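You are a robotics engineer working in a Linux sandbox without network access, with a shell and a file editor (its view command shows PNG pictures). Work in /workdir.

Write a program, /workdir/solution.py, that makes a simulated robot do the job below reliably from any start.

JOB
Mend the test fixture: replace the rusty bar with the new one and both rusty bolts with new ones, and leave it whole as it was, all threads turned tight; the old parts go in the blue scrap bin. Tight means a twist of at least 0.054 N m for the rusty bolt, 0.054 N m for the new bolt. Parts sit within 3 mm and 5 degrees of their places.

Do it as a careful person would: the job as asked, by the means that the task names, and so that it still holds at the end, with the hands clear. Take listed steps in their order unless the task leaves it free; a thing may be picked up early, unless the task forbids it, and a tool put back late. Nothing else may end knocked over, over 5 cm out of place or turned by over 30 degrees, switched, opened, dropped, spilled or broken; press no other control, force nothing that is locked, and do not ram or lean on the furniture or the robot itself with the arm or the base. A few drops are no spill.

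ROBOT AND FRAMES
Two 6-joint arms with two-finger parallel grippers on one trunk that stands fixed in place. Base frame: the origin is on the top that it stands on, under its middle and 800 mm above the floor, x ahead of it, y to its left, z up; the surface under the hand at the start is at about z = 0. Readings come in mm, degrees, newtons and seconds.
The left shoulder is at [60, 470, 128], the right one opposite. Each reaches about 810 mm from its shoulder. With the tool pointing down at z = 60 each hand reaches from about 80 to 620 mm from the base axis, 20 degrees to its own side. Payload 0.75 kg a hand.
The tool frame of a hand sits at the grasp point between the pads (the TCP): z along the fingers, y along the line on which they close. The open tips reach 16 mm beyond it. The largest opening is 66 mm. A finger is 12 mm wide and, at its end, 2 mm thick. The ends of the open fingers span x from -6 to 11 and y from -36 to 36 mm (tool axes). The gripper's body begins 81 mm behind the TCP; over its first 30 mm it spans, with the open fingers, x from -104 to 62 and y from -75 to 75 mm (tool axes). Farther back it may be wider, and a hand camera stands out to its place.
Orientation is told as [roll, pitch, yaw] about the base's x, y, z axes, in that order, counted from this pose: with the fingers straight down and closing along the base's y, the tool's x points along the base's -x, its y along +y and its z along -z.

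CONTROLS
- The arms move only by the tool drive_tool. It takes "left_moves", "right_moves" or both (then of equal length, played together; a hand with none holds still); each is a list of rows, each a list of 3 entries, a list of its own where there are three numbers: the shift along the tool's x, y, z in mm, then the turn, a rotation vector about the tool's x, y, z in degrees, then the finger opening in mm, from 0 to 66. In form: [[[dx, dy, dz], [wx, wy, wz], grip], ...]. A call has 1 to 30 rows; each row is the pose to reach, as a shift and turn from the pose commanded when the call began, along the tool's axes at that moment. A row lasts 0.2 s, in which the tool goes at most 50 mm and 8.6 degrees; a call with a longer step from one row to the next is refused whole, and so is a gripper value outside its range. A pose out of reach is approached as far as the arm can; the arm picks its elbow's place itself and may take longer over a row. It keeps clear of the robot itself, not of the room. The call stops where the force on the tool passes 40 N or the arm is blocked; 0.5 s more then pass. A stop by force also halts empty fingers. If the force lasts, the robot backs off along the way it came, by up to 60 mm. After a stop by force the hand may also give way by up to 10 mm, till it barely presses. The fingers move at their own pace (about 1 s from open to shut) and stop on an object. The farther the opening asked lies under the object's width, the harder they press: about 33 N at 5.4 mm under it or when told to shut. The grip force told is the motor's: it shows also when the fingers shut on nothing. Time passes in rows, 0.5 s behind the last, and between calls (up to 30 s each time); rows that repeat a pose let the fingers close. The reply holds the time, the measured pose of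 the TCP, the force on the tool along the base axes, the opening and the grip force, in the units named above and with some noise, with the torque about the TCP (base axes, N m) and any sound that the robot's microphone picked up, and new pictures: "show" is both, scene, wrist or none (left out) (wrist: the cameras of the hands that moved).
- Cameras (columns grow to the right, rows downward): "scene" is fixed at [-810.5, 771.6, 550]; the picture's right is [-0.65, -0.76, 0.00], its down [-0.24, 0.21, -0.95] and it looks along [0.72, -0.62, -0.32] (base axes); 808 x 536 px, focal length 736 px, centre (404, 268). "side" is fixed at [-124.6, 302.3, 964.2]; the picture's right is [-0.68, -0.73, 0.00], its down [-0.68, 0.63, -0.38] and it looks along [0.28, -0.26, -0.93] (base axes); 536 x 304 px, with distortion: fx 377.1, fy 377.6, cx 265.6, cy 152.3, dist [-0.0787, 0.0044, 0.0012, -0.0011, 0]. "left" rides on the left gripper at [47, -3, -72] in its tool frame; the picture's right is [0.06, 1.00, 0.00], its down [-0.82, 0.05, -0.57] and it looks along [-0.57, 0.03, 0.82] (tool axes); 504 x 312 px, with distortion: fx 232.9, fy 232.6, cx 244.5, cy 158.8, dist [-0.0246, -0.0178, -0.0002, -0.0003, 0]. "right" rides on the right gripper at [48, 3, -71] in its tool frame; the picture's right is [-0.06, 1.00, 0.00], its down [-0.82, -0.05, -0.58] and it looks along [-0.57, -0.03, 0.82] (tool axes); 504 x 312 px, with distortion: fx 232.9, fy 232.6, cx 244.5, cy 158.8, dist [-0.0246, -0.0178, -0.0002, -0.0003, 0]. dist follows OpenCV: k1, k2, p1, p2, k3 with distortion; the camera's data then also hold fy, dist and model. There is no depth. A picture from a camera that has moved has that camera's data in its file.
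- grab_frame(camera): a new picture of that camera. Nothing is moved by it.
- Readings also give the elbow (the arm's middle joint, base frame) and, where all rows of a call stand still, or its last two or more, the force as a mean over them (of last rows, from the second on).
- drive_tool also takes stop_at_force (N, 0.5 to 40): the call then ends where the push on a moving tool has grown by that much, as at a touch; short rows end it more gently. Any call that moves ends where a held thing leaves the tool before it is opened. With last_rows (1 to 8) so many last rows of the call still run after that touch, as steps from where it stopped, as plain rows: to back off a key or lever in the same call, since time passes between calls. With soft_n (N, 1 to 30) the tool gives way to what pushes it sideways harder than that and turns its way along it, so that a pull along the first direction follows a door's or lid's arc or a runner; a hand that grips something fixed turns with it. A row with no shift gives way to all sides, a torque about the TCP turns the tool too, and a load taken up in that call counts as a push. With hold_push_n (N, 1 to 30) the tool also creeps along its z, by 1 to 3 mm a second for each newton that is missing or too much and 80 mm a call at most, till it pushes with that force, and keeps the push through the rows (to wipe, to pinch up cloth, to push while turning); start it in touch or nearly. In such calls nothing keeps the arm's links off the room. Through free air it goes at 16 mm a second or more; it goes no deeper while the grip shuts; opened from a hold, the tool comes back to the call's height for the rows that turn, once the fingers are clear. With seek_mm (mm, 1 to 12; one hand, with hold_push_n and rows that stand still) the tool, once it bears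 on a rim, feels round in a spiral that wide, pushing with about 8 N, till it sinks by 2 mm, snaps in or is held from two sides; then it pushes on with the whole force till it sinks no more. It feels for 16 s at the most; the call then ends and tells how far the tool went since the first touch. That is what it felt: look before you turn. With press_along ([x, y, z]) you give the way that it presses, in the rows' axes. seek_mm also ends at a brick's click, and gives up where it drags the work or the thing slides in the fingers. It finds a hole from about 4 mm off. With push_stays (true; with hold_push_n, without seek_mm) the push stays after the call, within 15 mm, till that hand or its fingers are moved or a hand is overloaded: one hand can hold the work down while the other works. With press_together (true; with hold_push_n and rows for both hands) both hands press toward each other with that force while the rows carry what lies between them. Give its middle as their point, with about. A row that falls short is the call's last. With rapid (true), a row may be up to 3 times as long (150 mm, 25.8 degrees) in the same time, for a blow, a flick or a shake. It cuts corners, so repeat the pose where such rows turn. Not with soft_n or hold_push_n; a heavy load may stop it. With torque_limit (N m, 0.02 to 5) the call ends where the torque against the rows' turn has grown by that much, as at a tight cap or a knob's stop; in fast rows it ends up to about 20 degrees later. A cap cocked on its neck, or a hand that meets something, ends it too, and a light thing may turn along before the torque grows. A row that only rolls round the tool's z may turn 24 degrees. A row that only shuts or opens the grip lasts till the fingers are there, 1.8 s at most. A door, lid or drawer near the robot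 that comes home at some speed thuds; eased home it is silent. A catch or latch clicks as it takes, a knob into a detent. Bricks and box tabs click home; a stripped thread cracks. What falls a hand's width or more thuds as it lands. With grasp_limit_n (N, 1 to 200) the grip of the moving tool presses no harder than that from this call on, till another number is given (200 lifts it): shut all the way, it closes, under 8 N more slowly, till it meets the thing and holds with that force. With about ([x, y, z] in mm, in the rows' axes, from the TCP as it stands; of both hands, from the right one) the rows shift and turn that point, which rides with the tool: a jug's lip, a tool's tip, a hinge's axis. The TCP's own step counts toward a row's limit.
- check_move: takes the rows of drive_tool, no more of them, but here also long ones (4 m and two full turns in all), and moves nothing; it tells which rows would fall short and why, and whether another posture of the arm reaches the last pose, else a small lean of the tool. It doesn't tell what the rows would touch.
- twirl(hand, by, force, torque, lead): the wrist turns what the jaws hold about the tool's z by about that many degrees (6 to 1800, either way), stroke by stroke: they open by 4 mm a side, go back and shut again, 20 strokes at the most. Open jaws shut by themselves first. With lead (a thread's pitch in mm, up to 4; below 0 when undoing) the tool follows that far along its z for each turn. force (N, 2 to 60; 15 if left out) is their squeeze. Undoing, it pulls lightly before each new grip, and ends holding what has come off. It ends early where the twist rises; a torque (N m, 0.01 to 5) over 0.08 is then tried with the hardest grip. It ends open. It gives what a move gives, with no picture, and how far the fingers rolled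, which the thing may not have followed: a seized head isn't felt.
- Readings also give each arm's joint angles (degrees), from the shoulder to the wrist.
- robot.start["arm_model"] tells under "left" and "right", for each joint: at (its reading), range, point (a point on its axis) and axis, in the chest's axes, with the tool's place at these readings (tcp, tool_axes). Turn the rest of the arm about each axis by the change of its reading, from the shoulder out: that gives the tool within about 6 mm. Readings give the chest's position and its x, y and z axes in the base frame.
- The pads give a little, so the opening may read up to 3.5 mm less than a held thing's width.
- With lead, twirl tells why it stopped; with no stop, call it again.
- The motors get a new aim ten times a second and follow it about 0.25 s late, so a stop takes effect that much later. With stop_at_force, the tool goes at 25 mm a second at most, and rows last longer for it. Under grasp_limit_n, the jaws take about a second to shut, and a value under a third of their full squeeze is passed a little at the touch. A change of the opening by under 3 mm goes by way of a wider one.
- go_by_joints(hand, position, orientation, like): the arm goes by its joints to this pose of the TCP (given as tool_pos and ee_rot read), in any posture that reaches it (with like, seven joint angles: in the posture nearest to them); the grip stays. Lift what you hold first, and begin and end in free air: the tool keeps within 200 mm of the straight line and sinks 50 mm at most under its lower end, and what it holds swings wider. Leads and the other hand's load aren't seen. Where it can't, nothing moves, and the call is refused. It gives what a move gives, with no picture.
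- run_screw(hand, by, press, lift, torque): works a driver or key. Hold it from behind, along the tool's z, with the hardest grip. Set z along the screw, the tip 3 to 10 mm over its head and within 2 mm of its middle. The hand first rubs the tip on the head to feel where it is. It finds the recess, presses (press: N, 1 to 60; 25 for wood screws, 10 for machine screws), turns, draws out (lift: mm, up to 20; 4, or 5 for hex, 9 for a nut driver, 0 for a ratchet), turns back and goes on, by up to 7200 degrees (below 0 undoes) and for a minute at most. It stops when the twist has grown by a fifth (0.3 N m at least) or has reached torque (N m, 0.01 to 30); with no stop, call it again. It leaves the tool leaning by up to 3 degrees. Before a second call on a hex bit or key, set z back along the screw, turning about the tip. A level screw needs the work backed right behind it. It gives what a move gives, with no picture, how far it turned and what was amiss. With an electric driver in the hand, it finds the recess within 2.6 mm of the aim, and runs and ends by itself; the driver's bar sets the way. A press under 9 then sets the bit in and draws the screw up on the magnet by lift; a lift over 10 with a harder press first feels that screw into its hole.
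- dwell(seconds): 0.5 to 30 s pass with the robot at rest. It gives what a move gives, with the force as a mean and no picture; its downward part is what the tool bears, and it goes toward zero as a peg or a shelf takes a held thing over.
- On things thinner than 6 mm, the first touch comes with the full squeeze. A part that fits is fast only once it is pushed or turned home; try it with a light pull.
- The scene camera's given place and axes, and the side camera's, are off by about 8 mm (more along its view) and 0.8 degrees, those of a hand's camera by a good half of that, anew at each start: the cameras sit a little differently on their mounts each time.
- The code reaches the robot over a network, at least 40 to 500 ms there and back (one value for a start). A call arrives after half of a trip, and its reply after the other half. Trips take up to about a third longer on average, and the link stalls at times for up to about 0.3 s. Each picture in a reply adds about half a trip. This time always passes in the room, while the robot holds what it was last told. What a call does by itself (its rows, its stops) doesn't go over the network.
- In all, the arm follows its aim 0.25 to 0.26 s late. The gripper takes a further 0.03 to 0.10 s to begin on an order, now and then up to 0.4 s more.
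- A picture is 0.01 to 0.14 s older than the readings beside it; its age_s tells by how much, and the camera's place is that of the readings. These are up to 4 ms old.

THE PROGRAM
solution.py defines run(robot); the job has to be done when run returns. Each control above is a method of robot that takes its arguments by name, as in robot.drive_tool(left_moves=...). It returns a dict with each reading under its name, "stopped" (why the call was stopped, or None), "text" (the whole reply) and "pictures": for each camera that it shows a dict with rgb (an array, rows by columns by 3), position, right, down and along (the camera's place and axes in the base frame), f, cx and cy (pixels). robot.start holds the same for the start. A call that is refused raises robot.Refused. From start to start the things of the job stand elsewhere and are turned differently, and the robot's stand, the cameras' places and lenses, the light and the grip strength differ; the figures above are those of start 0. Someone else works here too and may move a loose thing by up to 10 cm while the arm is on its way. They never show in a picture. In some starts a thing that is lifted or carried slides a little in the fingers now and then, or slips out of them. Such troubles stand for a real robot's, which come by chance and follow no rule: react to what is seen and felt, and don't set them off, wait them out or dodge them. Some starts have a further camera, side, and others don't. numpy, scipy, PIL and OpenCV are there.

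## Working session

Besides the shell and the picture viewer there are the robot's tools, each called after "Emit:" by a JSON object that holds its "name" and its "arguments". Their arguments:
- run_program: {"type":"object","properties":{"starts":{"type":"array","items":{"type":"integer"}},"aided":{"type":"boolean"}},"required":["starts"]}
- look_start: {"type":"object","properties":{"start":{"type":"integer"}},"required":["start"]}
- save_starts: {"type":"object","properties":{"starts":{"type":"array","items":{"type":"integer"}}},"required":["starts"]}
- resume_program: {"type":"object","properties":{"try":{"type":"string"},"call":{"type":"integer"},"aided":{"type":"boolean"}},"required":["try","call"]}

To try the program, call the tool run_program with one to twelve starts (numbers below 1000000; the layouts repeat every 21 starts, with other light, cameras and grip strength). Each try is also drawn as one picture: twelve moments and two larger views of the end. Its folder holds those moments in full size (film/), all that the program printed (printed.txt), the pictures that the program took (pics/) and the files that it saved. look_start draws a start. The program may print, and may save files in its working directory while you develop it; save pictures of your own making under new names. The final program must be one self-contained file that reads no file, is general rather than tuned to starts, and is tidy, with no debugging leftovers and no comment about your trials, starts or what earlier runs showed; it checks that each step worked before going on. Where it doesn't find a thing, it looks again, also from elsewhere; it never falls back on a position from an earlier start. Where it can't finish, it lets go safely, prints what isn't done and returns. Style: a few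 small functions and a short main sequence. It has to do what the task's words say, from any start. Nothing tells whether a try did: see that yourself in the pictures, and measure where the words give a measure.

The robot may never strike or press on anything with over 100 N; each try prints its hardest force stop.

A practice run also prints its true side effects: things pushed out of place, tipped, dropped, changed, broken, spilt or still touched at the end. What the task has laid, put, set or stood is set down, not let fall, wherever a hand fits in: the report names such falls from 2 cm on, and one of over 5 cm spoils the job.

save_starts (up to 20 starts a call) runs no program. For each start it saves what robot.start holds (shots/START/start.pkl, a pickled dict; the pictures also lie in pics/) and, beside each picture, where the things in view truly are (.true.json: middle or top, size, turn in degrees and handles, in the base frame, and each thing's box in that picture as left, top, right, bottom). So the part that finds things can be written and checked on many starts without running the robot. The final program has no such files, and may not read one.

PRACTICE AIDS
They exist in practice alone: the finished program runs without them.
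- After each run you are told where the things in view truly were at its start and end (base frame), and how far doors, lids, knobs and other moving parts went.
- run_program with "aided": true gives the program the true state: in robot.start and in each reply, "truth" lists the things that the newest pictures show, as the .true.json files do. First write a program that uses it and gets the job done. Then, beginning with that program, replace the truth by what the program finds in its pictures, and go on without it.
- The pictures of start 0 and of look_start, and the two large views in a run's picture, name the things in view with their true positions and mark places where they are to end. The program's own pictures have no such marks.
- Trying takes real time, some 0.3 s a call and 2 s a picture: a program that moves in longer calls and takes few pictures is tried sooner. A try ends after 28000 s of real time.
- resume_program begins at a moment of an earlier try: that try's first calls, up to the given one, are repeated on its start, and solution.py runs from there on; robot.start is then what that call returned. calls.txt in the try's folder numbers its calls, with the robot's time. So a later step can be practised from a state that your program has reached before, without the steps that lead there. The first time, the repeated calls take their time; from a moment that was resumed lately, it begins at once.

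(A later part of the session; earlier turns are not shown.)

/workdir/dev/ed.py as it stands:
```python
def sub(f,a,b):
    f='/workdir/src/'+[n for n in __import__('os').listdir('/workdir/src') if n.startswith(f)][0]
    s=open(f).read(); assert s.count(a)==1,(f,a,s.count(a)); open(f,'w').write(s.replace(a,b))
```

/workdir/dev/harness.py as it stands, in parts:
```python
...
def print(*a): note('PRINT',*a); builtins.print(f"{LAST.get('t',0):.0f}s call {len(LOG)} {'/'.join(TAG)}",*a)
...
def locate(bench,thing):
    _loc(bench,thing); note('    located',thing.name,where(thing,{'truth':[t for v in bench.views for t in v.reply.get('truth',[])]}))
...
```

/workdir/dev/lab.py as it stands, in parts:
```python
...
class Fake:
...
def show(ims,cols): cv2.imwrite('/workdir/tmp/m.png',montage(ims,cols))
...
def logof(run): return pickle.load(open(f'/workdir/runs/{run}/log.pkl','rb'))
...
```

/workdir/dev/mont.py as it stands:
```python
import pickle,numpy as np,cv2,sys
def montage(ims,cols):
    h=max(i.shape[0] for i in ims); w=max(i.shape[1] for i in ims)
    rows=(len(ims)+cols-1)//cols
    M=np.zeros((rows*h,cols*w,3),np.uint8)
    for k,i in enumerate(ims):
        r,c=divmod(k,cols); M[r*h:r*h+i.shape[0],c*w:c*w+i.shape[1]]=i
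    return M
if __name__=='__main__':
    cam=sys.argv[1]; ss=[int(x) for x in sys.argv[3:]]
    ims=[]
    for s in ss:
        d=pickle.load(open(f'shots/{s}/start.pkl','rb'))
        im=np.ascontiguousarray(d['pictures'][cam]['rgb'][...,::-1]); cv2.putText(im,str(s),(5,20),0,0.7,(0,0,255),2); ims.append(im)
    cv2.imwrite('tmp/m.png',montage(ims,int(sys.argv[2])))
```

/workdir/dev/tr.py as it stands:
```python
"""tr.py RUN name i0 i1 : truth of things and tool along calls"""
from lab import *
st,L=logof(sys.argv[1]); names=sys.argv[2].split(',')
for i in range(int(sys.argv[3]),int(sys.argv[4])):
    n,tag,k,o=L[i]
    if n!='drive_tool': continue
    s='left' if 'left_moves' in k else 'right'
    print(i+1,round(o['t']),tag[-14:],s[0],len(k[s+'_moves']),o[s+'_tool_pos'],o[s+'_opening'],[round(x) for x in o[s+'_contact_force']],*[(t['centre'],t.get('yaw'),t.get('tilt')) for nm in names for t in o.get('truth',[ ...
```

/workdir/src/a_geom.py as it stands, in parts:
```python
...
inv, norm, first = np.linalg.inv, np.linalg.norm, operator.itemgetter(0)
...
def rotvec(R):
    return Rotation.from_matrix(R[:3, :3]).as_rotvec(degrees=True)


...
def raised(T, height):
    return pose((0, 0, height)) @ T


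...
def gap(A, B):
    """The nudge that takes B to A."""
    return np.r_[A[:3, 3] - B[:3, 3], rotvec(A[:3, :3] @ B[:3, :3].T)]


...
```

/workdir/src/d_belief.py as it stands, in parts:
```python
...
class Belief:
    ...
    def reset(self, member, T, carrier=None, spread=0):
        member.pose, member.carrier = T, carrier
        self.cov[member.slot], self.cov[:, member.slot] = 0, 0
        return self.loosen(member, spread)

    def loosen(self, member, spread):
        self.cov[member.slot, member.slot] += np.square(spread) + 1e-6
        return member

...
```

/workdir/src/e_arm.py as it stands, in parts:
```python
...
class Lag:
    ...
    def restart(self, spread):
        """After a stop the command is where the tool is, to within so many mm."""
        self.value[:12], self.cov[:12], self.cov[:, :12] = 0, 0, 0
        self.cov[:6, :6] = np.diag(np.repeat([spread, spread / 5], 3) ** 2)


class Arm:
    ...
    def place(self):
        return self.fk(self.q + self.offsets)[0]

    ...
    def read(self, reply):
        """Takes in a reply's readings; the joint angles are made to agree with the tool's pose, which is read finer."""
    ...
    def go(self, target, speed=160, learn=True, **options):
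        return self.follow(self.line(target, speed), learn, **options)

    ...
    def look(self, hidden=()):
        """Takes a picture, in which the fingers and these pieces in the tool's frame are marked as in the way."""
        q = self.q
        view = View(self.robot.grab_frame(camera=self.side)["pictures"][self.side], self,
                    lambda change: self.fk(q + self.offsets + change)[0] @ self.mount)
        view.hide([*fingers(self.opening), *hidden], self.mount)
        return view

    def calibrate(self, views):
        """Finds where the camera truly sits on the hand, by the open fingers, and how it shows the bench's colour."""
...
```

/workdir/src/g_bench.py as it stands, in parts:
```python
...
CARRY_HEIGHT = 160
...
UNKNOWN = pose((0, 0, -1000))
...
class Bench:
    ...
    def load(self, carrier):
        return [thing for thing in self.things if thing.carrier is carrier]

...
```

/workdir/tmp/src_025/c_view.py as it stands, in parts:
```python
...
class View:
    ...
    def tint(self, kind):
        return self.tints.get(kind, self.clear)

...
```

```bash
cd /workdir && sed -n '95,175p' runs/027_start52/out.txt | cut -c1-220; cd dev; python tr.py 027_start52 "rusty bar,test fixture" 208 232 | cut -c1-220
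```

```text
 441.0  204 > scrap rusty bar
 441.0  204 > pick rusty bar
 441.0  204     plan right 88 0 
 441.0  204 > inspect right
 444.7  206     fit28 test fixture 0.89/279/1.8 d [ 3.1 -4.2  1.9] at [116.6 -70.2  -0. ] -2 0.0 T([120.0, -70.0, 27.0], -90.0, 0)
 448.8  209     fit29 test fixture 0.91/209/1.1 d [-0.8  0.9 -1.1] at [116.7 -70.   -0. ] -2 0.0 T([120.0, -70.0, 27.0], -90.0, 0)
 457.1  214     settle 4 [-0.6  0.3 -1.1 -0.1  0.   0.1]
 457.1  214 > take right rusty bar 35
 460.6  216     go [-0.3 -0.7 -4.2 -0.4  0.  -0.1] F [ 0.4 -2.  -3.7] Tz -0.04 op 25.9
 463.4  218   ! ['view_bin'] ['stopped in row 1 (right hand): the held thing left the tool; the commanded pose is now the measured one']
 463.4  218     go [-172.3  214.   -41.1   -0.6    0.2   -2. ] F [ 0.  -4.4 -1.5] Tz 0.0 op 0.0
 463.4  218 PRINT Trouble: stopped in row 1 (right hand): the held thing left the tool; the commanded pose is now the measured one.
 463.4  218 > withdraw
 465.9  220     go [-0.5  1.5 10.6  1.7 -0.3 -0. ] F [-0.4  0.  -1.3] Tz 0.04 op 0.0
 465.9  220 > scrap rusty bar
 465.9  220 > pick rusty bar
 465.9  220     plan right 88 0 
 465.9  220 > inspect right
 468.1  221     go [-1.8  1.   9.1  1.6 -0.4 -0.2] F [-0.3 -1.2 -1.9] Tz 0.02 op 65.4
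 468.1  222     fit30 test fixture 0.61/279/1.8 d [ 1.1 -0.   0.4] at [117.  -69.5  -0. ] -2 0.0 T([120.0, -70.0, 27.0], -90.0, 0)
 470.4  223     go [-0.4  2.   6.3  1.2 -0.   0. ] F [ 0.1  0.5 -0.2] Tz -0.02 op 49.5
 472.2  224     go [ 1.1  4.   6.7  0.8 -0.1  0.3] F [0.6 1.6 0.4] Tz 0.01 op 49.5
 472.2  225     fit31 test fixture 0.53/205/2.8 d [-0.5  0.2 -0.3] at [118.2 -68.   -0. ] -2 0.0 T([120.0, -70.0, 27.0], -90.0, 0)
 475.8  227     go [ 0.9  2.2  4.5  0.5 -0.1  0. ] F [-0.1  0.6 -0.5] Tz 0.02 op 41.9
 475.8  227     settle 1 [ 0.9  2.2  4.5  0.5 -0.1  0. ]
 475.8  227 PRINT Trouble: something is in the way.
 475.8  227 > withdraw
 480.4  230     go [-1.1  2.4  3.6  0.6  0.   0.3] F [-0.3  1.2 -1. ] Tz -0.03 op 47.8
 480.4  230 > survey
 498.2  241 PRINT Trouble: the fixture is not to be seen.
 498.2  241 > withdraw
 505.5  243 > survey
 518.5  253     fixture 0.45 0.64 0.72* 0.31 0.72 0.66* 0.65* 0.62* 0.61* at [115.5 -69.   -0. ] -1 0.0 T([120.0, -70.0, 27.0], -90.0, 0) [ 1.4  0.5 -0.4 -1.5 -1.3 -2. ]
 540.7  264     fixture 0.68 0.21 0.71* 0.23 0.71 0.69* 0.75* 0.73* 0.68* at [116.6 -69.1   0. ] -1 0.0 T([120.0, -70.0, 27.0], -90.0, 0) [-2.1 -2.2  1.9  3.7  1.3 -0.2]
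 540.7  264 > scrap rusty bar
 540.7  264 > pick rusty bar
 540.7  264     plan right -1 0 RELAY [  66.5 -208.    13. ]
 540.7  264 > inspect right
 549.5  266     fit54 test fixture 0.65/281/1.4 d [-0.3 -1.3 -1.3] at [116.8 -68.9   0. ] -1 0.0 T([120.0, -70.0, 27.0], -90.0, 0)
 556.2  269     poor55 test fixture 0.36/266/1.5
 556.2  269     poor56 test fixture 0.36/262/1.4
 556.2  269 PRINT Trouble: the fixture is not where it was.
 556.2  269 > withdraw
 561.9  272     go [-0.2 -0.5  3.1  0.3 -0.   0. ] F [-0.9 -1.  -0.6] Tz -0.01 op 55.7
 561.9  272 > survey
 579.2  283     fixture 0.61 0.65* 0.60 0.25 0.60* 0.64 0.66* 0.63* 0.60* at [118.2 -67.9   0. ] -0 0.0 T([120.0, -70.0, 27.0], -90.0, 0) [ 1.3  0.4 -0.6 -1.6 -0.9 -1.8]
 601.6  294     fixture 0.73* 0.21 0.67 0.26 0.60* 0.73 0.68* 0.70* 0.73* at [114.3 -68.   -0. ] -1 0.0 T([120.0, -70.0, 27.0], -90.0, 0) [-2.  -2.3  2.1  3.9  1.  -0.3]
 601.6  294 > scrap rusty bar
 601.6  294 > pick rusty bar
 601.6  294     plan right -1 0 RELAY [  66.5 -206.5   13. ]
 601.6  294 > inspect right
 610.6  296     fit75 test fixture 0.64/279/1.1 d [ 0.  -1.6 -1.1] at [114.5 -68.1  -0. ] -1 0.0 T([120.0, -70.0, 27.0], -90.0, 0)
 617.1  299     poor76 test fixture 0.33/266/2.4
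 617.1  299     poor77 test fixture 0.29/266/1.3
 617.1  299 PRINT Trouble: the fixture is not where it was.
 617.1  299 > withdraw
 622.8  302     go [-0.4  1.9  1.6  0.3 -0.   0.3] F [-1.1  2.6  1.3] Tz -0.02 op 55.8
 622.8  302 > survey
 639.4  313     fixture 0.33 0.37 0.51* 0.37 0.51 0.50* 0.60* 0.57* 0.56* at [114.7 -70.   -0. ] -1 0.0 T([120.0, -70.0, 27.0], -90.0, 0) [ 1.6 -0.4 -0.1 -1.7 -1.2 -1.8]
 662.6  324     fixture 0.67* 0.23 0.52 0.25 0.55* 0.67 0.64* 0.66* 0.62* at [115.4 -70.2  -0. ] -1 0.0 T([120.0, -70.0, 27.0], -90.0, 0) [-2.2 -2.4  2.3  3.8  1.  -0.4]
 662.6  324 > scrap rusty bar
 662.6  324 > pick rusty bar
 662.6  324     plan right 179 0 RELAY [  66.5 -209.5   13. ]
 662.6  324 > inspect right
 671.6  326     fit96 test fixture 0.65/281/1.0 d [-0.2 -1.2 -0.9] at [115.6 -70.1  -0. ] -1 0.0 T([120.0, -70.0, 27.0], -90.0, 0)
 681.2  331     poor97 test fixture 0.35/276/2.2
 681.2  331     poor98 test fixture 0.35/279/2.0
 681.2  331 PRINT Trouble: the fixture is not where it was.
 681.2  331 > withdraw
 687.0  334     go [-1.2  0.8 -1.1 -0.   0.2  0.1] F [-0.7 -1.  -1.7] Tz 0.01 op 55.7
 687.0  334 > survey
 708.3  346     fixture 0.34 0.65 0.67* 0.28 0.65 0.63* 0.66* 0.62* 0.55* at [115.3 -69.5  -0. ] -1 0.0 T([120.0, -70.0, 27.0], -90.0, 0) [ 1.5  0.2 -0.1 -1.6 -1.5 -2. ]
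 731.7  357     fixture 0.72 0.22 0.73* 0.25 0.73 0.72* 0.75* 0.62* 0.63* at [117.5 -69.8   0. ] -1 0.0 T([120.0, -70.0, 27.0], -90.0, 0) [-2.2 -2.4  2.2  3.6  1.2 -0.2]
 731.7  357 > scrap rusty bar
 731.7  357 > pick rusty bar
 731.7  357     plan right -1 25 RELAY [  66.5 -209.5   13. ]
 731.7  357 > inspect right
 741.9  359     fit117 test fixture 0.67/281/1.4 d [-0.2 -0.5 -1.4] at [117.7 -69.6   0. ] -1 0.0 T([120.0, -70.0, 27.0], -90.0, 0)
 748.5  362     poor118 test fixture 0.46/185/4.9
 748.5  362     poor119 test fixture 0.43/185/2.8
 748.5  362 PRINT Trouble: the fixture is not where it was.
210 450 scrap/pick r 1 [114.6, -53.0, 97.5] 42.3 [0, 3, 0] ([120.0, -70.0, 63.0], -90.0, 0) ([120.0, -70.0, 27.0], -90.0, 0) 
211 452 scrap/pick r 6 [114.4, -57.0, 69.7] 42.3 [-1, -3, -1] ([120.0, -70.0, 63.0], -90.0, 0) ([120.0, -70.0, 27.0], -90.0, 0) 
212 454 scrap/pick r 4 [113.6, -53.3, 73.0] 42.3 [1, 2, 2] ([120.0, -70.0, 63.0], -90.0, 0) ([120.0, -70.0, 27.0], -90.0, 0) 
213 456 scrap/pick r 4 [113.7, -54.5, 72.2] 42.3 [-1, -1, 0] ([120.0, -70.0, 63.0], -90.0, 0) ([120.0, -70.0, 27.0], -90.0, 0) 
214 457 scrap/pick r 4 [113.0, -55.1, 69.9] 42.3 [1, 5, 0] ([120.0, -70.0, 63.0], -90.0, 0) ([120.0, -70.0, 27.0], -90.0, 0) 
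215 458 crap/pick/take r 1 [114.0, -54.8, 69.9] 25.9 [0, 4, 2] ([120.0, -70.0, 63.0], -90.0, 0) ([120.0, -70.0, 27.0], -90.0, 0) 
216 461 crap/pick/take r 7 [114.4, -55.2, 100.7] 25.9 [0, -2, -4] ([120.0, -71.0, 94.0], -90.0, 0) ([120.0, -70.0, 27.0], -90.0, 0) 
217 462 scrap/view_bin r 5 [113.0, -54.5, 154.8] 0.0 [0, -1, -1] ([121.0, -70.0, 66.0], -88.0, 7) ([120.0, -70.0, 27.0], -90.0, 0) 
218 463 scrap/view_bin r 14 [114.5, -57.1, 153.6] 0.0 [0, -4, -2] ([121.0, -70.0, 66.0], -88.0, 7) ([120.0, -70.0, 27.0], -90.0, 0) stopped in row 1 (right hand): the held thing left
219 464 withdraw l 1 [154.6, 318.8, 233.4] 65.9 [0, -1, 0] ([121.0, -70.0, 66.0], -88.0, 7) ([120.0, -70.0, 27.0], -90.0, 0) 
220 466 withdraw r 4 [113.9, -55.2, 166.4] 0.0 [0, 0, -1] ([121.0, -70.0, 66.0], -88.0, 7) ([120.0, -70.0, 27.0], -90.0, 0) 
221 468 p/pick/inspect r 5 [114.4, -95.8, 184.6] 65.4 [0, -1, -2] ([121.0, -70.0, 66.0], -88.0, 7) ([120.0, -70.0, 27.0], -90.0, 0) 
223 470 scrap/pick r 5 [114.3, -51.7, 161.6] 49.5 [0, 0, 0] ([121.0, -70.0, 66.0], -88.0, 7) ([120.0, -70.0, 27.0], -90.0, 0) 
224 472 scrap/pick r 5 [114.9, -50.0, 105.3] 49.5 [1, 2, 0] ([121.0, -70.0, 66.0], -88.0, 7) ([120.0, -70.0, 27.0], -90.0, 0) 
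226 474 scrap/pick r 1 [115.0, -49.7, 105.3] 41.9 [0, 4, 2] ([121.0, -70.0, 66.0], -88.0, 7) ([120.0, -70.0, 27.0], -90.0, 0) 
227 476 scrap/pick r 6 [115.5, -51.4, 75.0] 41.9 [0, 1, 0] ([121.0, -70.0, 66.0], -88.0, 7) ([120.0, -70.0, 27.0], -90.0, 0) 
228 477 withdraw l 1 [154.6, 318.8, 233.4] 65.9 [0, 0, 0] ([121.0, -70.0, 66.0], -88.0, 7) ([120.0, -70.0, 27.0], -90.0, 0) 
229 478 withdraw r 1 [115.4, -51.3, 75.1] 47.8 [0, 0, 0] ([121.0, -70.0, 66.0], -88.0, 7) ([120.0, -70.0, 27.0], -90.0, 0) 
230 480 withdraw r 9 [115.2, -48.3, 159.0] 47.8 [0, 1, -1] ([121.0, -70.0, 66.0], -88.0, 7) ([120.0, -70.0, 27.0], -90.0, 0) 
231 485 survey r 17 [170.6, -312.4, 230.2] 47.8 [-2, -3, -3] ([121.0, -70.0, 66.0], -88.0, 7) ([120.0, -70.0, 27.0], -90.0, 0) 
232 489 survey l 17 [165.8, 351.4, 212.2] 65.9 [-1, 2, -2] ([121.0, -70.0, 66.0], -88.0, 7) ([120.0, -70.0, 27.0], -90.0, 0) 
```

```bash
cd /workdir/dev && cat lab.py | head -60; cat > t60.py <<'E'
from lab import *
import glob,os
for d in sorted(glob.glob('/workdir/runs/02[3-7]_*')):
    run=os.path.basename(d)
    try: st,L=logof(run)
    except Exception as e: continue
    for i,(n,tag,k,o) in enumerate(L):
        if n=='drive_tool' and o['stopped'] and 'torque' not in o['stopped']:
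            s='left' if 'left_moves' in k else 'right'
            seq=[x for x in L[i-1:i+6] if x[0]=='drive_tool' and s+'_moves' in x[2]]
            print(run,i+1,tag[-16:],o['stopped'][:70]); print('    ',[ (x[3][s+'_tool_pos'][2],round(x[2][s+'_moves'][-1][0][2],1)) for x in seq])
E
python t60.py; grep -A3 "held thing" ../runs/02[3-7]*/out.txt | grep " go " | cut -c1-150
```

```text
import sys,pickle,json,glob,time,os
sys.path.insert(0,'/workdir/dev')
from mont import montage
for _f in sorted(glob.glob('/workdir/src/*.py')): exec(compile(open(_f).read(),_f,'exec'))
np.set_printoptions(suppress=True,linewidth=170,precision=2)
_g,_N,_V=pickle.load(open('/workdir/tmp/finger.pkl','rb'))
def tool(x,y,z,yaw,pitch=0): return pose((x,y,z),rot((0,0,yaw))@rot((0,pitch,0))@DOWN_POSE)
def shot(n): return pickle.load(open(f'/workdir/shots/{n}/start.pkl','rb'))
class Fake:
    def __init__(s,start): s.start=start; s.pic=None
    def grab_frame(s,camera): return {'pictures':{camera:s.pic}}
def arms(n):
    B=Belief(); rb=Fake(shot(n)); A={h:Arm(rb,h,B) for h in('left','right')}
    for h in A: A[h].mount=nudge(_N[h],_V[(n,h)])
    return B,A
def views(run,A):
    st,L=pickle.load(open(f'/workdir/runs/{run}/log.pkl','rb')); last=st; out=[]
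    for name,tag,k,o in L:
        if 'right_tool_pos' in o: last=o
        for h in A:
            if h in (o.get('pictures') or {}):
                A[h].read(last); A[h].robot.pic=o['pictures'][h]; v=A[h].look(); v.tag=tag; v.side=h; v.truth=o.get('truth'); v.q=A[h].q; v.opening=A[h].opening; out.append(v)
    return out
def tpose(v): return v.owner.fk(v.q+v.owner.offsets)[0]
def draw(view,o=None,Z=2,box=None,text=''):
    x0,y0,x1,y1=box or (0,0,view.rgb.shape[1],view.rgb.shape[0])
    im=cv2.resize(np.ascontiguousarray(view.rgb[y0:y1,x0:x1,::-1]).astype(np.uint8),None,fx=Z,fy=Z,interpolation=cv2.INTER_CUBIC)
    for oo in ([] if o is None else o if isinstance(o,list) else [o]):
      for u,w,sh,seen in zip(oo.u,oo.weight,((oo.edge-oo.u)*oo.normal).sum(1),oo.seen):
        if seen: cv2.circle(im,tuple(int(a) for a in np.clip((u-[x0,y0]+.5)*Z,-1e4,1e4)),1 if Z>2 else 0,(0,255,0) if w>.25 and abs(sh)<.9 else (255,0,255) if w>.25 else (255,200,0),-1)
    cv2.putText(im,text,(3,14),0,.5,(0,0,255),1)
    return im
def outline(thing,v,among=()): return Outline(thing.solids,v,inv(thing.pose)@v.camera,among=among).snap(2)
def coarse(thing,v,R=9,among=()):
    cam=lambda x,C=v.camera:inv(nudge(thing.pose,x))@C
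    o=Outline(thing.solids,v,cam(np.zeros(6)),among=among)
    xs=[np.r_[a,b,0,0,0,c] for a in np.arange(-R,R+.1,1.5) for b in np.arange(-R,R+.1,1.5) for c in ((-3,0,3) if R>9 else (0,))]
    return xs[o.match(np.stack([v.pixels(o.X,cam(x)) for x in xs],1)).argmax()]
def show(ims,cols): cv2.imwrite('/workdir/tmp/m.png',montage(ims,cols))
def truth(s,name):
    out={}
    for f in glob.glob(f'/workdir/shots/{s%21}/pics/*.true.json')+glob.glob(f'/workdir/shots/{s%21+21}/pics/*.true.json'):
        for t in json.load(open(f))['things']:
            if t['name']==name and 'centre' in t: out[tuple(np.round(np.array(t['centre'])/8))]=t
    L=[]
    for t in out.values():
        if all(norm(np.subtract(t['centre'],u['centre']))>8 for u in L): L.append(t)
    return L
def plot(series,title='',size=(760,230),ylim=None):
    W,H=size; im=np.full((H,W,3),255,np.uint8); X=np.concatenate([np.asarray(s[0],float) for s in series]); Y=np.concatenate([np.asarray(s[1],float) for s in series])
    x0,x1=X.min(),X.max()+1e-9; y0,y1=ylim or (Y.min(),Y.max()+1e-9)
    px=lambda x:int(40+(x-x0)/(x1-x0)*(W-50)); py=lambda y:int(H-18-(np.clip(y,y0,y1)-y0)/(y1-y0)*(H-28))
    def ticks(a,b):
        s=10**np.floor(np.log10((b-a)/4)); s*=[1,2,5,10][np.searchsorted([1.5,3.5,7.5],(b-a)/4/s)]; return np.arange(np.ceil(a/s)*s,b,s)
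    for y in ticks(y0,y1): cv2.line(im,(40,py(y)),(W,py(y)),(215,)*3); cv2.putText(im,f'{y:.3g}' if abs(y)>1e-9 else '0',(0,py(y)+4),0,.35,(0,0,0))
    for x in ticks(x0,x1): cv2.line(im,(px(x),0),(px(x),H-18),(215,)*3); cv2.putText(im,f'{x:.3g}' if abs(x)>1e-9 else '0',(px(x)-8,H-4),0,.35,(0,0,0))
    for x,y,c,r in series:
        for a,b in zip(x,y): cv2.circle(im,(px(a),py(b)),r,c,-1)
    cv2.putText(im,title,(45,12),0,.45,(0,0,0)); return im
RUNS=lambda pat='01[45]':sorted((os.path.basename(d) for d in glob.glob(f'/workdir/runs/{pat}_start*')),key=lambda r:int(r.split('start')[1]))
025_start52 164 scrap/pick/take stopped in row 7 (right hand): the held thing left the tool; the comma
     [(71.3, 0.0), (108.0, -36.0), (108.3, 0.0), (164.4, -57.3), (233.8, -78.8)]
025_start60 205 fit_bar/pick stopped in row 3 (left hand): the force on the tool passed its limit a
     [(39.6, 1.1), (39.8, 1.0), (40.1, 0.0), (163.3, -125.2), (162.1, 2.4), (162.3, -1.6)]
025_start60 283 fit_bar/pick stopped in row 6 (left hand): the force on the tool passed its limit a
     [(56.1, 0.0), (39.7, 25.7), (39.6, 0.0), (164.6, -114.8), (234.1, -131.3), (233.9, 5.0)]
025_start60 357 fit_bar/pick stopped in row 5 (left hand): the force on the tool passed its limit a
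     [(57.0, 0.0), (41.8, 24.6), (42.4, 0.0), (165.2, -119.3), (264.5, -142.4)]
025_start76 193 it_bar/pick/take stopped in row 7 (left hand): the held thing left the tool; the comman
     [(32.9, 0.0), (68.1, -35.9), (68.1, 0.0), (163.8, -98.1), (213.8, -54.0)]
026_start68 338 screw stopped in row 6 (right hand): the force on the tool changed by as muc
     [(107.9, -0.0), (102.4, 22.9), (118.1, -16.8), (138.8, -22.1), (139.0, 0.0), (109.7, 30.5), (109.1, 0.2)]
026_start68 346 screw stopped in row 5 (right hand): the force on the tool changed by as muc
     [(107.1, 0.2), (102.2, 22.9), (117.2, -16.2), (139.8, -22.3), (139.8, 0.0), (109.3, 30.0), (109.3, 0.1)]
026_start68 354 screw stopped in row 6 (right hand): the force on the tool changed by as muc
     [(108.1, 0.2), (102.3, 23.4), (115.6, -15.3), (136.6, -20.7), (136.6, 0.0), (89.9, 44.1), (90.9, 0.0)]
026_start68 360 screw stopped in row 10 (right hand): the force on the tool changed by as mu
     [(90.9, 0.0), (76.4, 23.8), (114.7, -41.2), (134.8, -20.7), (134.9, 0.0), (91.1, 43.6), (92.1, -0.0)]
026_start68 367 screw stopped in row 1 (right hand): the force on the tool changed by as muc
     [(91.5, 0.0), (91.0, 24.4), (117.6, -26.6), (139.0, -23.0), (139.1, 0.0), (93.3, 46.7), (90.7, 0.1)]
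026_start68 373 screw stopped in row 10 (right hand): the force on the tool changed by as mu
     [(90.7, 0.1), (76.6, 24.4), (115.2, -40.5)]
027_start52 218 scrap/view_bin stopped in row 1 (right hand): the held thing left the tool; the comma
     [(154.8, -50.7), (153.6, -34.2), (166.4, -13.1), (184.6, -19.7), (161.6, 23.6)]
027_start60 344 it_bar/pick/take stopped in row 7 (left hand): the held thing left the tool; the comman
     [(73.9, 0.0), (108.6, -35.2), (169.0, -63.2), (210.9, -60.4), (211.6, 3.6)]
../runs/025_start52/out.txt- 373.6  164     go [-1.3  2.2  1.6  0.5  0.   0.3] F [1.  2.7 1. ] Tz 0.01 op 0.1
../runs/025_start52/out.txt- 377.9  167     go [-1.1  0.1  9.   1.4 -0.2  0.1] F [0.4 4.8 0.3] Tz 0.02 op 29.9
../runs/025_start76/out.txt- 388.1  193     go [-0.8  1.1 -0.2  0.3 -0.  -0.2] F [ 0.9  0.2 -0.6] Tz -0.02 op 0.1
../runs/025_start76/out.txt- 391.9  195     go [-0.5 -0.2  1.9 -0.6  0.  -0.1] F [-1.2  0.5 -1.1] Tz 0.03 op 30.0
../runs/027_start52/out.txt- 463.4  218     go [-172.3  214.   -41.1   -0.6    0.2   -2. ] F [ 0.  -4.4 -1.5] Tz 0.0 op 0.0
../runs/027_start52/out.txt- 465.9  220     go [-0.5  1.5 10.6  1.7 -0.3 -0. ] F [-0.4  0.  -1.3] Tz 0.04 op 0.0
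../runs/027_start60/out.txt- 745.5  344     go [-1.5 -0.2 -0.2  0.2 -0.1  0.1] F [-0.3 -0.1  0.4] Tz 0.02 op 0.0
../runs/027_start60/out.txt- 747.7  345     go [ 0.5 -2.4  8.4 -1.2 -0.2 -0.2] F [ 1.5 -8.9  1.9] Tz -0.02 op 0.0
```

```bash
cd /workdir && cp -r src tmp/src_027 && cd dev && cat ed.py && cat > t61.py <<'E'
# find_fixture + locate with a dropped bar, on the surveys of 027_start52
from lab import *
run='027_start52'; st,L=logof(run); F=pickle.load(open(f'/workdir/runs/{run}/fits.pkl','rb'))
print([ (i,L[i][1]) for i in range(len(L)) if L[i][0]=='grab_frame' and L[i][1]=='survey'])
E
python t61.py; grep -n "def logof" -A6 lab.py; cat dry.py | head -70
```

```text
def sub(f,a,b):
    f='/workdir/src/'+[n for n in __import__('os').listdir('/workdir/src') if n.startswith(f)][0]
    s=open(f).read(); assert s.count(a)==1,(f,a,s.count(a)); open(f,'w').write(s.replace(a,b))
[(2, 'survey'), (4, 'survey'), (6, 'survey'), (8, 'survey'), (10, 'survey'), (13, 'survey'), (15, 'survey'), (17, 'survey'), (19, 'survey'), (21, 'survey'), (232, 'survey'), (234, 'survey'), (236, 'survey'), (238, 'survey'), (240, 'survey'), (244, 'survey'), (246, 'survey'), (248, 'survey'), (250, 'survey'), (252, 'survey'), (255, 'survey'), (257, 'survey'), (259, 'survey'), (261, 'survey'), (263, 'survey'), (274, 'survey'), (276, 'survey'), (278, 'survey'), (280, 'survey'), (282, 'survey'), (285, 'survey'), (287, 'survey'), (289, 'survey'), (291, 'survey'), (293, 'survey'), (304, 'survey'), (306, 'survey'), (308, 'survey'), (310, 'survey'), (312, 'survey'), (315, 'survey'), (317, 'survey'), (319, 'survey'), (321, 'survey'), (323, 'survey'), (337, 'survey'), (339, 'survey'), (341, 'survey'), (343, 'survey'), (345, 'survey'), (348, 'survey'), (350, 'survey'), (352, 'survey'), (354, 'survey'), (356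, 'survey'), (367, 'survey'), (369, 'survey'), (371, 'survey'), (373, 'survey'), (375, 'survey'), (378, 'survey'), (380, 'survey'), (382, 'survey'), (384, 'survey'), (386, 'survey')]
61:def logof(run): return pickle.load(open(f'/workdir/runs/{run}/log.pkl','rb'))
62-def alltruth(run):
63-    st,L=logof(run); T={}
64-    for o in [st]+[l[3] for l in L]:
65-        for t in o.get('truth',[]):
66-            if 'centre' in t and all(norm(np.subtract(t['centre'],u['centre']))>5 for u in T.get(t['name'],[])): T.setdefault(t['name'],[]).append(t)
67-    return T
"""kinematic dry run of the job on true layouts; dry.py [layouts] ; env JIG=seed moves loose things"""
from lab import *
from multiprocessing import Pool
import traceback
STATE={}
def follow(self,path,learn=True,**o):
    b=STATE['b']
    for q in path:
        self.q=np.array(q); T=self.place; qq=q+self.offsets
        STATE['elbow']=min(STATE.get('elbow',(999,)),(round(qq[2]),STATE['tag'],self.side[0]))
        lim=(np.ptp(self.limits,axis=1)/2-abs(qq-self.limits.mean(1))); STATE['lim']=min(STATE.get('lim',(999,)),(round(lim.min()),int(lim.argmin()),STATE['tag'],self.side[0]))
    for q in list(path[::2])+[path[-1]]:
        T=self.fk(q+self.offsets)[0]; parts=hand(self.opening if b.load(self) else self.grip); wire=apply(T,np.concatenate([p.wire() for p in parts]))
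        obs=[(t.name,p) for t in b.things if t.carrier not in b.arms and t is not STATE.get('but') for p in t.pieces() if p.kind not in('socket','insert')]+[(p.kind,p) for p in SURROUNDINGS]+STATE['board']
        for n,p in obs:
            if norm(p.middle-T[:3,3])>330 and n not in('bench','far side'): continue
            d=max(p.depth(wire).max(),*(h.depth(apply(inv(T),p.points)).max() for h in parts))
            if d>-3 and not (n.endswith('bolt') and STATE['tag'] in('unscrew','screw')): k=(STATE['tag'],n); STATE['hits'][k]=max(STATE['hits'].get(k,-9),round(d,1))
    return ''
Arm.follow=follow
def set_grip(self,o,f=200):
    self.grip=o; self.opening=o if o else width(STATE['but']); return self.opening
Arm.set_grip=set_grip
Arm.touch=lambda self,T:(self.settle(T),self.go(raised(T,-5.5)),5.5)[-1]
def roll(self,a,**o): self.q=self.ik(self.place@flat(0,0,0,a),self.q+self.offsets)-self.offsets; return ''
Arm.roll=roll
_look=Arm.look
Bench.measure=lambda *a,**k:True
def measure_fixture(*a): pass
def measure_held(*a): pass
def rust_in_bin(*a): return True
def holds(*a): return True
import lab
for n in 'measure_fixture measure_held rust_in_bin holds'.split(): setattr(lab,n,globals()[n])
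_pg=plan_grasp
def pg(bench,thing,places,arms):
    arm,g,aim=_pg(bench,thing,places,arms); direct=aim is places; places=aim; T=thing.place@g; c1=bench.strain(arm,T,width(thing)+16,thing); c2,k=best_place(bench,arm,thing,inv(g),places)
    STATE['plans'][id(thing),direct,round(aim[0][2,3])]=f"{'' if direct else 'RELAY'+str(aim[0][:3,3].round())}{arm.side[0]}{heading(-T[:3,0]):.0f}/{angle_between(-g[:3,2],UP):.0f}>{heading(-(places[k]@g)[:3,0]):.0f}:{c1:.0f}+{c2:.0f}"; return arm,g,aim
lab.plan_grasp=pg
def layout(s):
    T={n:truth(s,n) for n in('test fixture','blue scrap bin','new bar','new bolt','spares board')}
    for r in glob.glob('/workdir/runs/01[4568]_start*'):
        if int(r.split('start')[1])%21==s%21 and (len(T['new bolt'])<2 or not T['new bar']): T=start_truth(os.path.basename(r))
    return T
def one(s):
    LT=pickle.load(open('/workdir/tmp/layouts.pkl','rb'))[s%21]
    b=Bench(Fake(shot(s%21))); STATE.clear(); STATE.update(b=b,hits={},plans={},tag='')
    rng=np.random.default_rng(s); jig=lambda:(np.r_[rng.uniform(-60,60,2)] if s>20 else np.zeros(2))
    t=LT['test fixture'][0]; b.fixture.pose=flat(*t['centre'][:2],0,0)
    t=LT['blue scrap bin'][0]; b.bin.pose=flat(*t['centre'][:2],0,t['yaw'])
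    t=LT['new bar'][0]; b.new_bar.pose=flat(*(t['centre'][:2]+jig()),t['centre'][2],t['yaw']+90)
    for bolt,t in zip(b.new_bolts,LT['new bolt']):
        c=np.array(t['centre'])+np.r_[jig(),0]; bolt.pose=flat(*c[:2],c[2]+17.5,t['yaw']+90) if t['tilt']<45 else flat(126,328,0,-60)@LYING
    STATE['board']=[('board',block(65,55,0,8,'').moved(flat(*t['centre'][:2],0,t['yaw']))) for t in LT.get('spares board',[])[:1]]
    for A in b.arms: A.opening=66
    Arm.look=_look; b.views=replay_survey({13:'018_start34'}.get(s%21,RUNS('01[456]')[(s%21-1)%17]))[1]; Arm.look=lambda self,*a:None
    txt=''
    job=[('scrap',scrap,x) for x in b.old_bolts+[b.old_bar]]+[('bar',fit_bar,b.new_bar)]+[('insert',insert,*p) for p in zip(b.new_bolts,HOLES)]+[('screw',lambda b,x:(inspect(b,b.right,[]),gauge(b,b.right,x),wrench(b,b.right,x,135,-80,1),wrench(b,b.right,x,75,-80,1)),x) for x in b.new_bolts]
    lab.unscrew=lambda b,x:(STATE.update(tag='unscrew'),inspect(b,b.right,[]),gauge(b,b.right,x),wrench(b,b.right,x,30,90,1),stroke(b,b.right,x,-1),comes_out(b,b.right,x),take(b,b.right,x,pose(PAD,facing(0).T),50),STATE.update(tag='scrap'))
    for tag,f,*a in job:
        STATE.update(tag=tag,but=a[0])
        try: f(b,*a)
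        except Miss as m: txt+=f' MISS {tag} {m} @{[x.name for x in traceback.extract_tb(m.__traceback__)][1:]}'; break
    return f"{s} y{b.fixture.pose[1,3]:.0f} {' '.join(STATE['plans'].values())} elbow{STATE['elbow']} lim{STATE['lim']} {' '.join(f'{k[0]}/{k[1]}:{v}' for k,v in STATE['hits'].items() if v>(0.05 if k[1]!="bench" else -4))}{txt}".replace("'","")
if __name__=='__main__':
    cv2.setNumThreads(1)
    if not os.path.exists('/workdir/tmp/layouts.pkl'):
        LS=[layout(s) for s in range(21)]; pickle.dump(LS,open('/workdir/tmp/layouts.pkl','wb'))
        for s,T in enumerate(LS): print(s,{k[-6:]:[tuple(int(x) for x in t['centre']) for t in v] for k,v in T.items() if k in('new bar','new bolt','spares board','test fixture')})
    with Pool(2) as p: print('\n'.join(p.map(one,eval(sys.argv[1]) if sys.argv[1:] else range(21),1)))
```

```bash
cd /workdir/dev && python - <<'E'
from ed import sub
sub('e_arm','''        gain = self.cov @ H.T @ inv(H @ self.cov @ H.T + np.diag(noise ** 2))
        self.value += gain @ np.clip(lag[used] - H @ self.value, -0.8, 0.8)
''','''        doubt = H @ self.cov @ H.T + np.diag(noise ** 2)
        gain, limit = self.cov @ H.T @ inv(doubt), np.maximum(0.8, 2 * np.sqrt(doubt.diagonal()))
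        self.value += gain @ np.clip(lag[used] - H @ self.value, -limit, limit)
''')
sub('e_arm','''self.lag.restart(1 if self.reply["stopped"] else 4)''','''self.lag.restart(1 if "torque" in stop else 5)''')
sub('j_main','''    """Guesses where a thing that has left the fingers has gone."""
    T, carrier = thing.landing
    if norm(gap(carrier.place @ T if carrier else T, thing.place)[:2]) > 25:
        in_bin''','''    """Guesses where a thing that has left the fingers has gone: a bolt back into its hole, scrap into the bin."""
    T, carrier = thing.landing
    if "bar" in thing.name or carrier is not bench.fixture or norm(gap(carrier.place @ T, thing.place)[:2]) > 25:
        in_bin''')
sub('j_main','''            arm.go(raised(arm.place, CARRY_HEIGHT - arm.place[2, 3]), speed=80, learn=False)''','''            arm.go(raised(arm.place, CARRY_HEIGHT - arm.place[2, 3]), speed=80)''')
sub('g_find','''def find_fixture(bench, views):
    """Finds the fixture in one arm's pictures, which also tells how far that arm's readings are off."""
    fixture, fits = bench.fixture, []
''','''def without_bars(view):
    """A picture in which all that has a bar's colour is marked as in the way."""
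    view = copy.copy(view)
    view.clear = view.clear & (cv2.dilate(view.tint("rust") + view.tint("brass"), np.ones((7, 7))) < 0.7)
    return view


def find_fixture(bench, views):
    """Finds the fixture in one arm's pictures, which also tells how far that arm's readings are off."""
    fixture, fits = bench.fixture, []
''')
E
cat > t61.py <<'E'
# find_fixture + locate with a dropped bar, on the surveys of 027_start52
from lab import *
import lab
run='027_start52'; st,L=logof(run)
def survey_views(b,idx):
    out=[]
    for i in idx:
        o=L[i][3]; side=L[i][2]['camera']; A=b.left if side=='left' else b.right
        A.read(L[i-1][3]); A.robot.pic=o['pictures'][side]; out.append(A.look())
    return out
G=[i for i in range(len(L)) if L[i][0]=='grab_frame' and L[i][1]=='survey']
for masked in (0,1):
  b=Bench(Fake(st))
  for k,A in enumerate(b.arms):
    V=survey_views(b,G[5*k:5*k+5]); A.calibrate(V); b.views+=V; find_fixture(b,V)
  for t in b.missing: locate(b,t)
  for t in b.old_bolts: b.belief.reset(t,UNKNOWN,b.bin)
  _fit=Bench.fit; S=[]
  def fit(self,*a,**k):
    r=_fit(self,*a,**k); S.append(f'{r.share:.2f}/{r.length}'); return r
  Bench.fit=fit
  for s in [G[10:15]+G[20:25]]+[G[j:j+10] for j in range(15,len(G),10)]:
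    b.belief.reset(b.old_bar,UNKNOWN); b.belief.loosen(b.fixture,[100,100,0,0,0,30]); b.views=[]
    for k,A in enumerate(b.arms):
        b.belief.loosen(A,.5); V=survey_views(b,s[5*k:5*k+5]); b.views+=V; S.clear()
        try: find_fixture(b,[without_bars(v) for v in V] if masked else V)
        except Miss as m: print(m)
        print(masked,A.side,*S,b.fixture.place[:3,3].round(1))
    locate(b,b.old_bar); print('   bar',(inv(b.fixture.place)@b.old_bar.place)[:3,3].round(1),rotvec(inv(b.fixture.place)@b.old_bar.place).round(1))
  Bench.fit=_fit
E
python t61.py
```

```text
Traceback (most recent call last):
  File "/workdir/dev/t61.py", line 15, in <module>
    V=survey_views(b,G[5*k:5*k+5]); A.calibrate(V); b.views+=V; find_fixture(b,V)
                                                                ~~~~~~~~~~~~^^^^^
  File "/workdir/src/g_find.py", line 73, in find_fixture
    raise Miss("the fixture is not to be seen")
lab.Miss: the fixture is not to be seen
```

```bash
cd /workdir/dev && sed -i 's/^  b=Bench(Fake(st))$/  b=Bench(Fake(st)); b.belief.loosen(b.fixture,[100,100,0,0,0,30])/' t61.py && python t61.py
```

```text
0 left 0.35/193 0.53/195 0.51/197 0.33/193 0.49/199 0.54/194 0.47/189 0.48/178 0.42/182 [120.7 -70.7  -0. ]
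0 right 0.73/188 0.27/190 0.70/149 0.10/122 0.71/151 0.73/188 0.67/174 0.67/186 0.61/182 [120.  -73.2  -0. ]
   bar [ 0.5  0.2 67. ] [-2.9 -4.   1.5]
0 left 0.64/196 0.63/196 0.61/201 0.41/186 0.62/186 0.62/196 0.65/193 0.47/188 0.46/179 [118.7 -70.   -0. ]
0 right 0.74/190 0.23/190 0.69/149 0.10/122 0.69/151 0.74/188 0.63/174 0.66/186 0.62/182 [119.6 -72.5  -0. ]
   bar [ 1.  -0.4 67. ] [-2.9 -9.   1.2]
0 left 0.26/196 0.67/195 0.65/199 0.38/199 0.65/199 0.68/195 0.59/190 0.47/180 0.45/175 [119.3 -68.8  -0. ]
0 right 0.74/188 0.10/159 0.63/147 0.10/162 0.54/149 0.72/188 0.62/188 0.61/184 0.60/180 [117.4 -68.3  -0. ]
   bar [ 0.1 -0.2 67. ] [-3. -4.  1.]
0 left 0.31/196 0.54/194 0.60/199 0.33/197 0.59/199 0.52/193 0.44/188 0.40/180 0.32/183 [124.9 -69.8  -0. ]
0 right 0.64/189 0.10/169 0.45/149 0.13/163 0.43/150 0.65/190 0.53/186 0.52/180 0.46/177 [124.3 -71.4  -0. ]
   bar [ 0.7 -0.1 67. ] [-2.8 -9.   1.7]
0 left 0.65/196 0.65/196 0.71/200 0.41/186 0.67/200 0.63/196 0.62/193 0.53/187 0.44/178 [116.6 -68.7  -0. ]
0 right 0.72/190 0.25/192 0.68/147 0.12/168 0.72/149 0.73/190 0.63/190 0.59/186 0.59/182 [121.6 -71.5  -0. ]
   bar [ 0.4  0.1 67. ] [-3.  -4.   1.2]
0 left 0.65/195 0.67/195 0.67/199 0.38/199 0.64/199 0.68/195 0.56/189 0.49/180 0.45/175 [119.  -70.9  -0. ]
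0 right 0.74/189 0.15/175 0.66/146 0.08/165 0.70/147 0.74/189 0.66/183 0.60/184 0.60/180 [119.5 -70.7  -0. ]
   bar [ 0.9  0.7 63. ] [-2.9 -9.   0.9]
1 left 0.53/132 0.10/193 0.33/153 0.32/100 0.64/133 0.59/133 0.51/131 0.66/124 0.59/114 [114.4 -73.5  -0. ]
1 right 0.91/138 0.20/111 0.92/112 0.27/78 0.89/114 0.91/138 0.81/134 0.84/113 0.78/108 [121.5 -72.9  -0. ]
   bar [ 0.6 -1.6 67. ] [-2.9 -4.   1.8]
1 left 0.32/150 0.25/159 0.76/134 0.42/127 0.79/133 0.78/131 0.80/117 0.62/119 0.61/106 [123.1 -67.8  -0. ]
1 right 0.92/139 0.22/121 0.88/112 0.11/96 0.84/115 0.92/139 0.88/134 0.86/111 0.75/110 [117.6 -70.    0. ]
   bar [ 1.4  0.1 67. ] [-2.9 -9.   0.8]
1 left 0.31/155 0.86/133 0.86/144 0.86/144 0.85/144 0.87/133 0.78/128 0.66/114 0.58/105 [116.6 -67.1   0. ]
1 right 0.92/138 0.63/152 0.86/107 0.12/89 0.73/108 0.92/138 0.80/137 0.82/128 0.90/121 [114.7 -67.3  -0. ]
   bar [ 1.3 -1.2 63. ] [-2.9 -9.   0.5]
the fixture is not to be seen
1 left 0.30/155 0.14/201 0.22/119 0.35/110 [114.7 -67.3  -0. ]
1 right 0.79/140 0.10/113 0.66/108 0.00/128 0.60/109 0.79/142 0.67/136 0.65/124 0.59/116 [116.9 -69.6  -0. ]
   bar [-1.   1.1 63. ] [-3.  -4.   0.6]
1 left 0.82/120 0.21/154 0.80/131 0.25/164 0.80/131 0.83/121 0.78/118 0.68/122 0.60/112 [115.  -69.5  -0. ]
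1 right 0.89/140 0.18/118 0.89/109 0.16/88 0.91/111 0.89/140 0.80/136 0.75/117 0.77/113 [118.4 -71.   -0. ]
   bar [ 0.6 -0.5 67. ] [-3.  -4.   0.9]
1 left 0.48/131 0.23/162 0.89/139 0.89/139 0.88/139 0.81/126 0.74/128 0.64/111 0.64/104 [117.  -68.7  -0. ]
1 right 0.93/139 0.13/141 0.90/109 0.33/79 0.88/110 0.93/139 0.90/132 0.84/126 0.82/115 [117.4 -69.   -0. ]
   bar [ 1.6  0.5 67. ] [-2.9 -9.   0.5]
```

```bash
cd /workdir/dev && grep -n "survey\|fixture " ../runs/027_start52/out.txt | head -3; python - <<'E'
from lab import *
run='027_start52'; st,L=logof(run)
ims=[np.ascontiguousarray(L[i][3]['pictures'][L[i][2]['camera']]['rgb'][...,::-1]) for i in (310,312,323,225-1)]
show([cv2.resize(i,None,fx=1.5,fy=1.5,interpolation=cv2.INTER_CUBIC) for i in ims],2)
E
```

```text
1:   0.0    0 > survey
3:  16.2   11     fixture 0.78 0.49 0.79* 0.32 0.81 0.77* 0.71* 0.59* 0.61* at [129.7 -67.9  -0. ] 0 0.0 T([120.0, -70.0, 27.0], -90.0, 0) [-0.  -0.9  0.8 -1.6 -1.8 -1.8]
4:  40.0   22     fixture 0.88 0.37 0.91* 0.30 0.91 0.88* 0.79* 0.74* 0.66* at [116.8 -70.5  -0. ] -1 0.0 T([120.0, -70.0, 27.0], -90.0, 0) [-2.1 -1.6  1.   3.5  2.1 -0.2]
```

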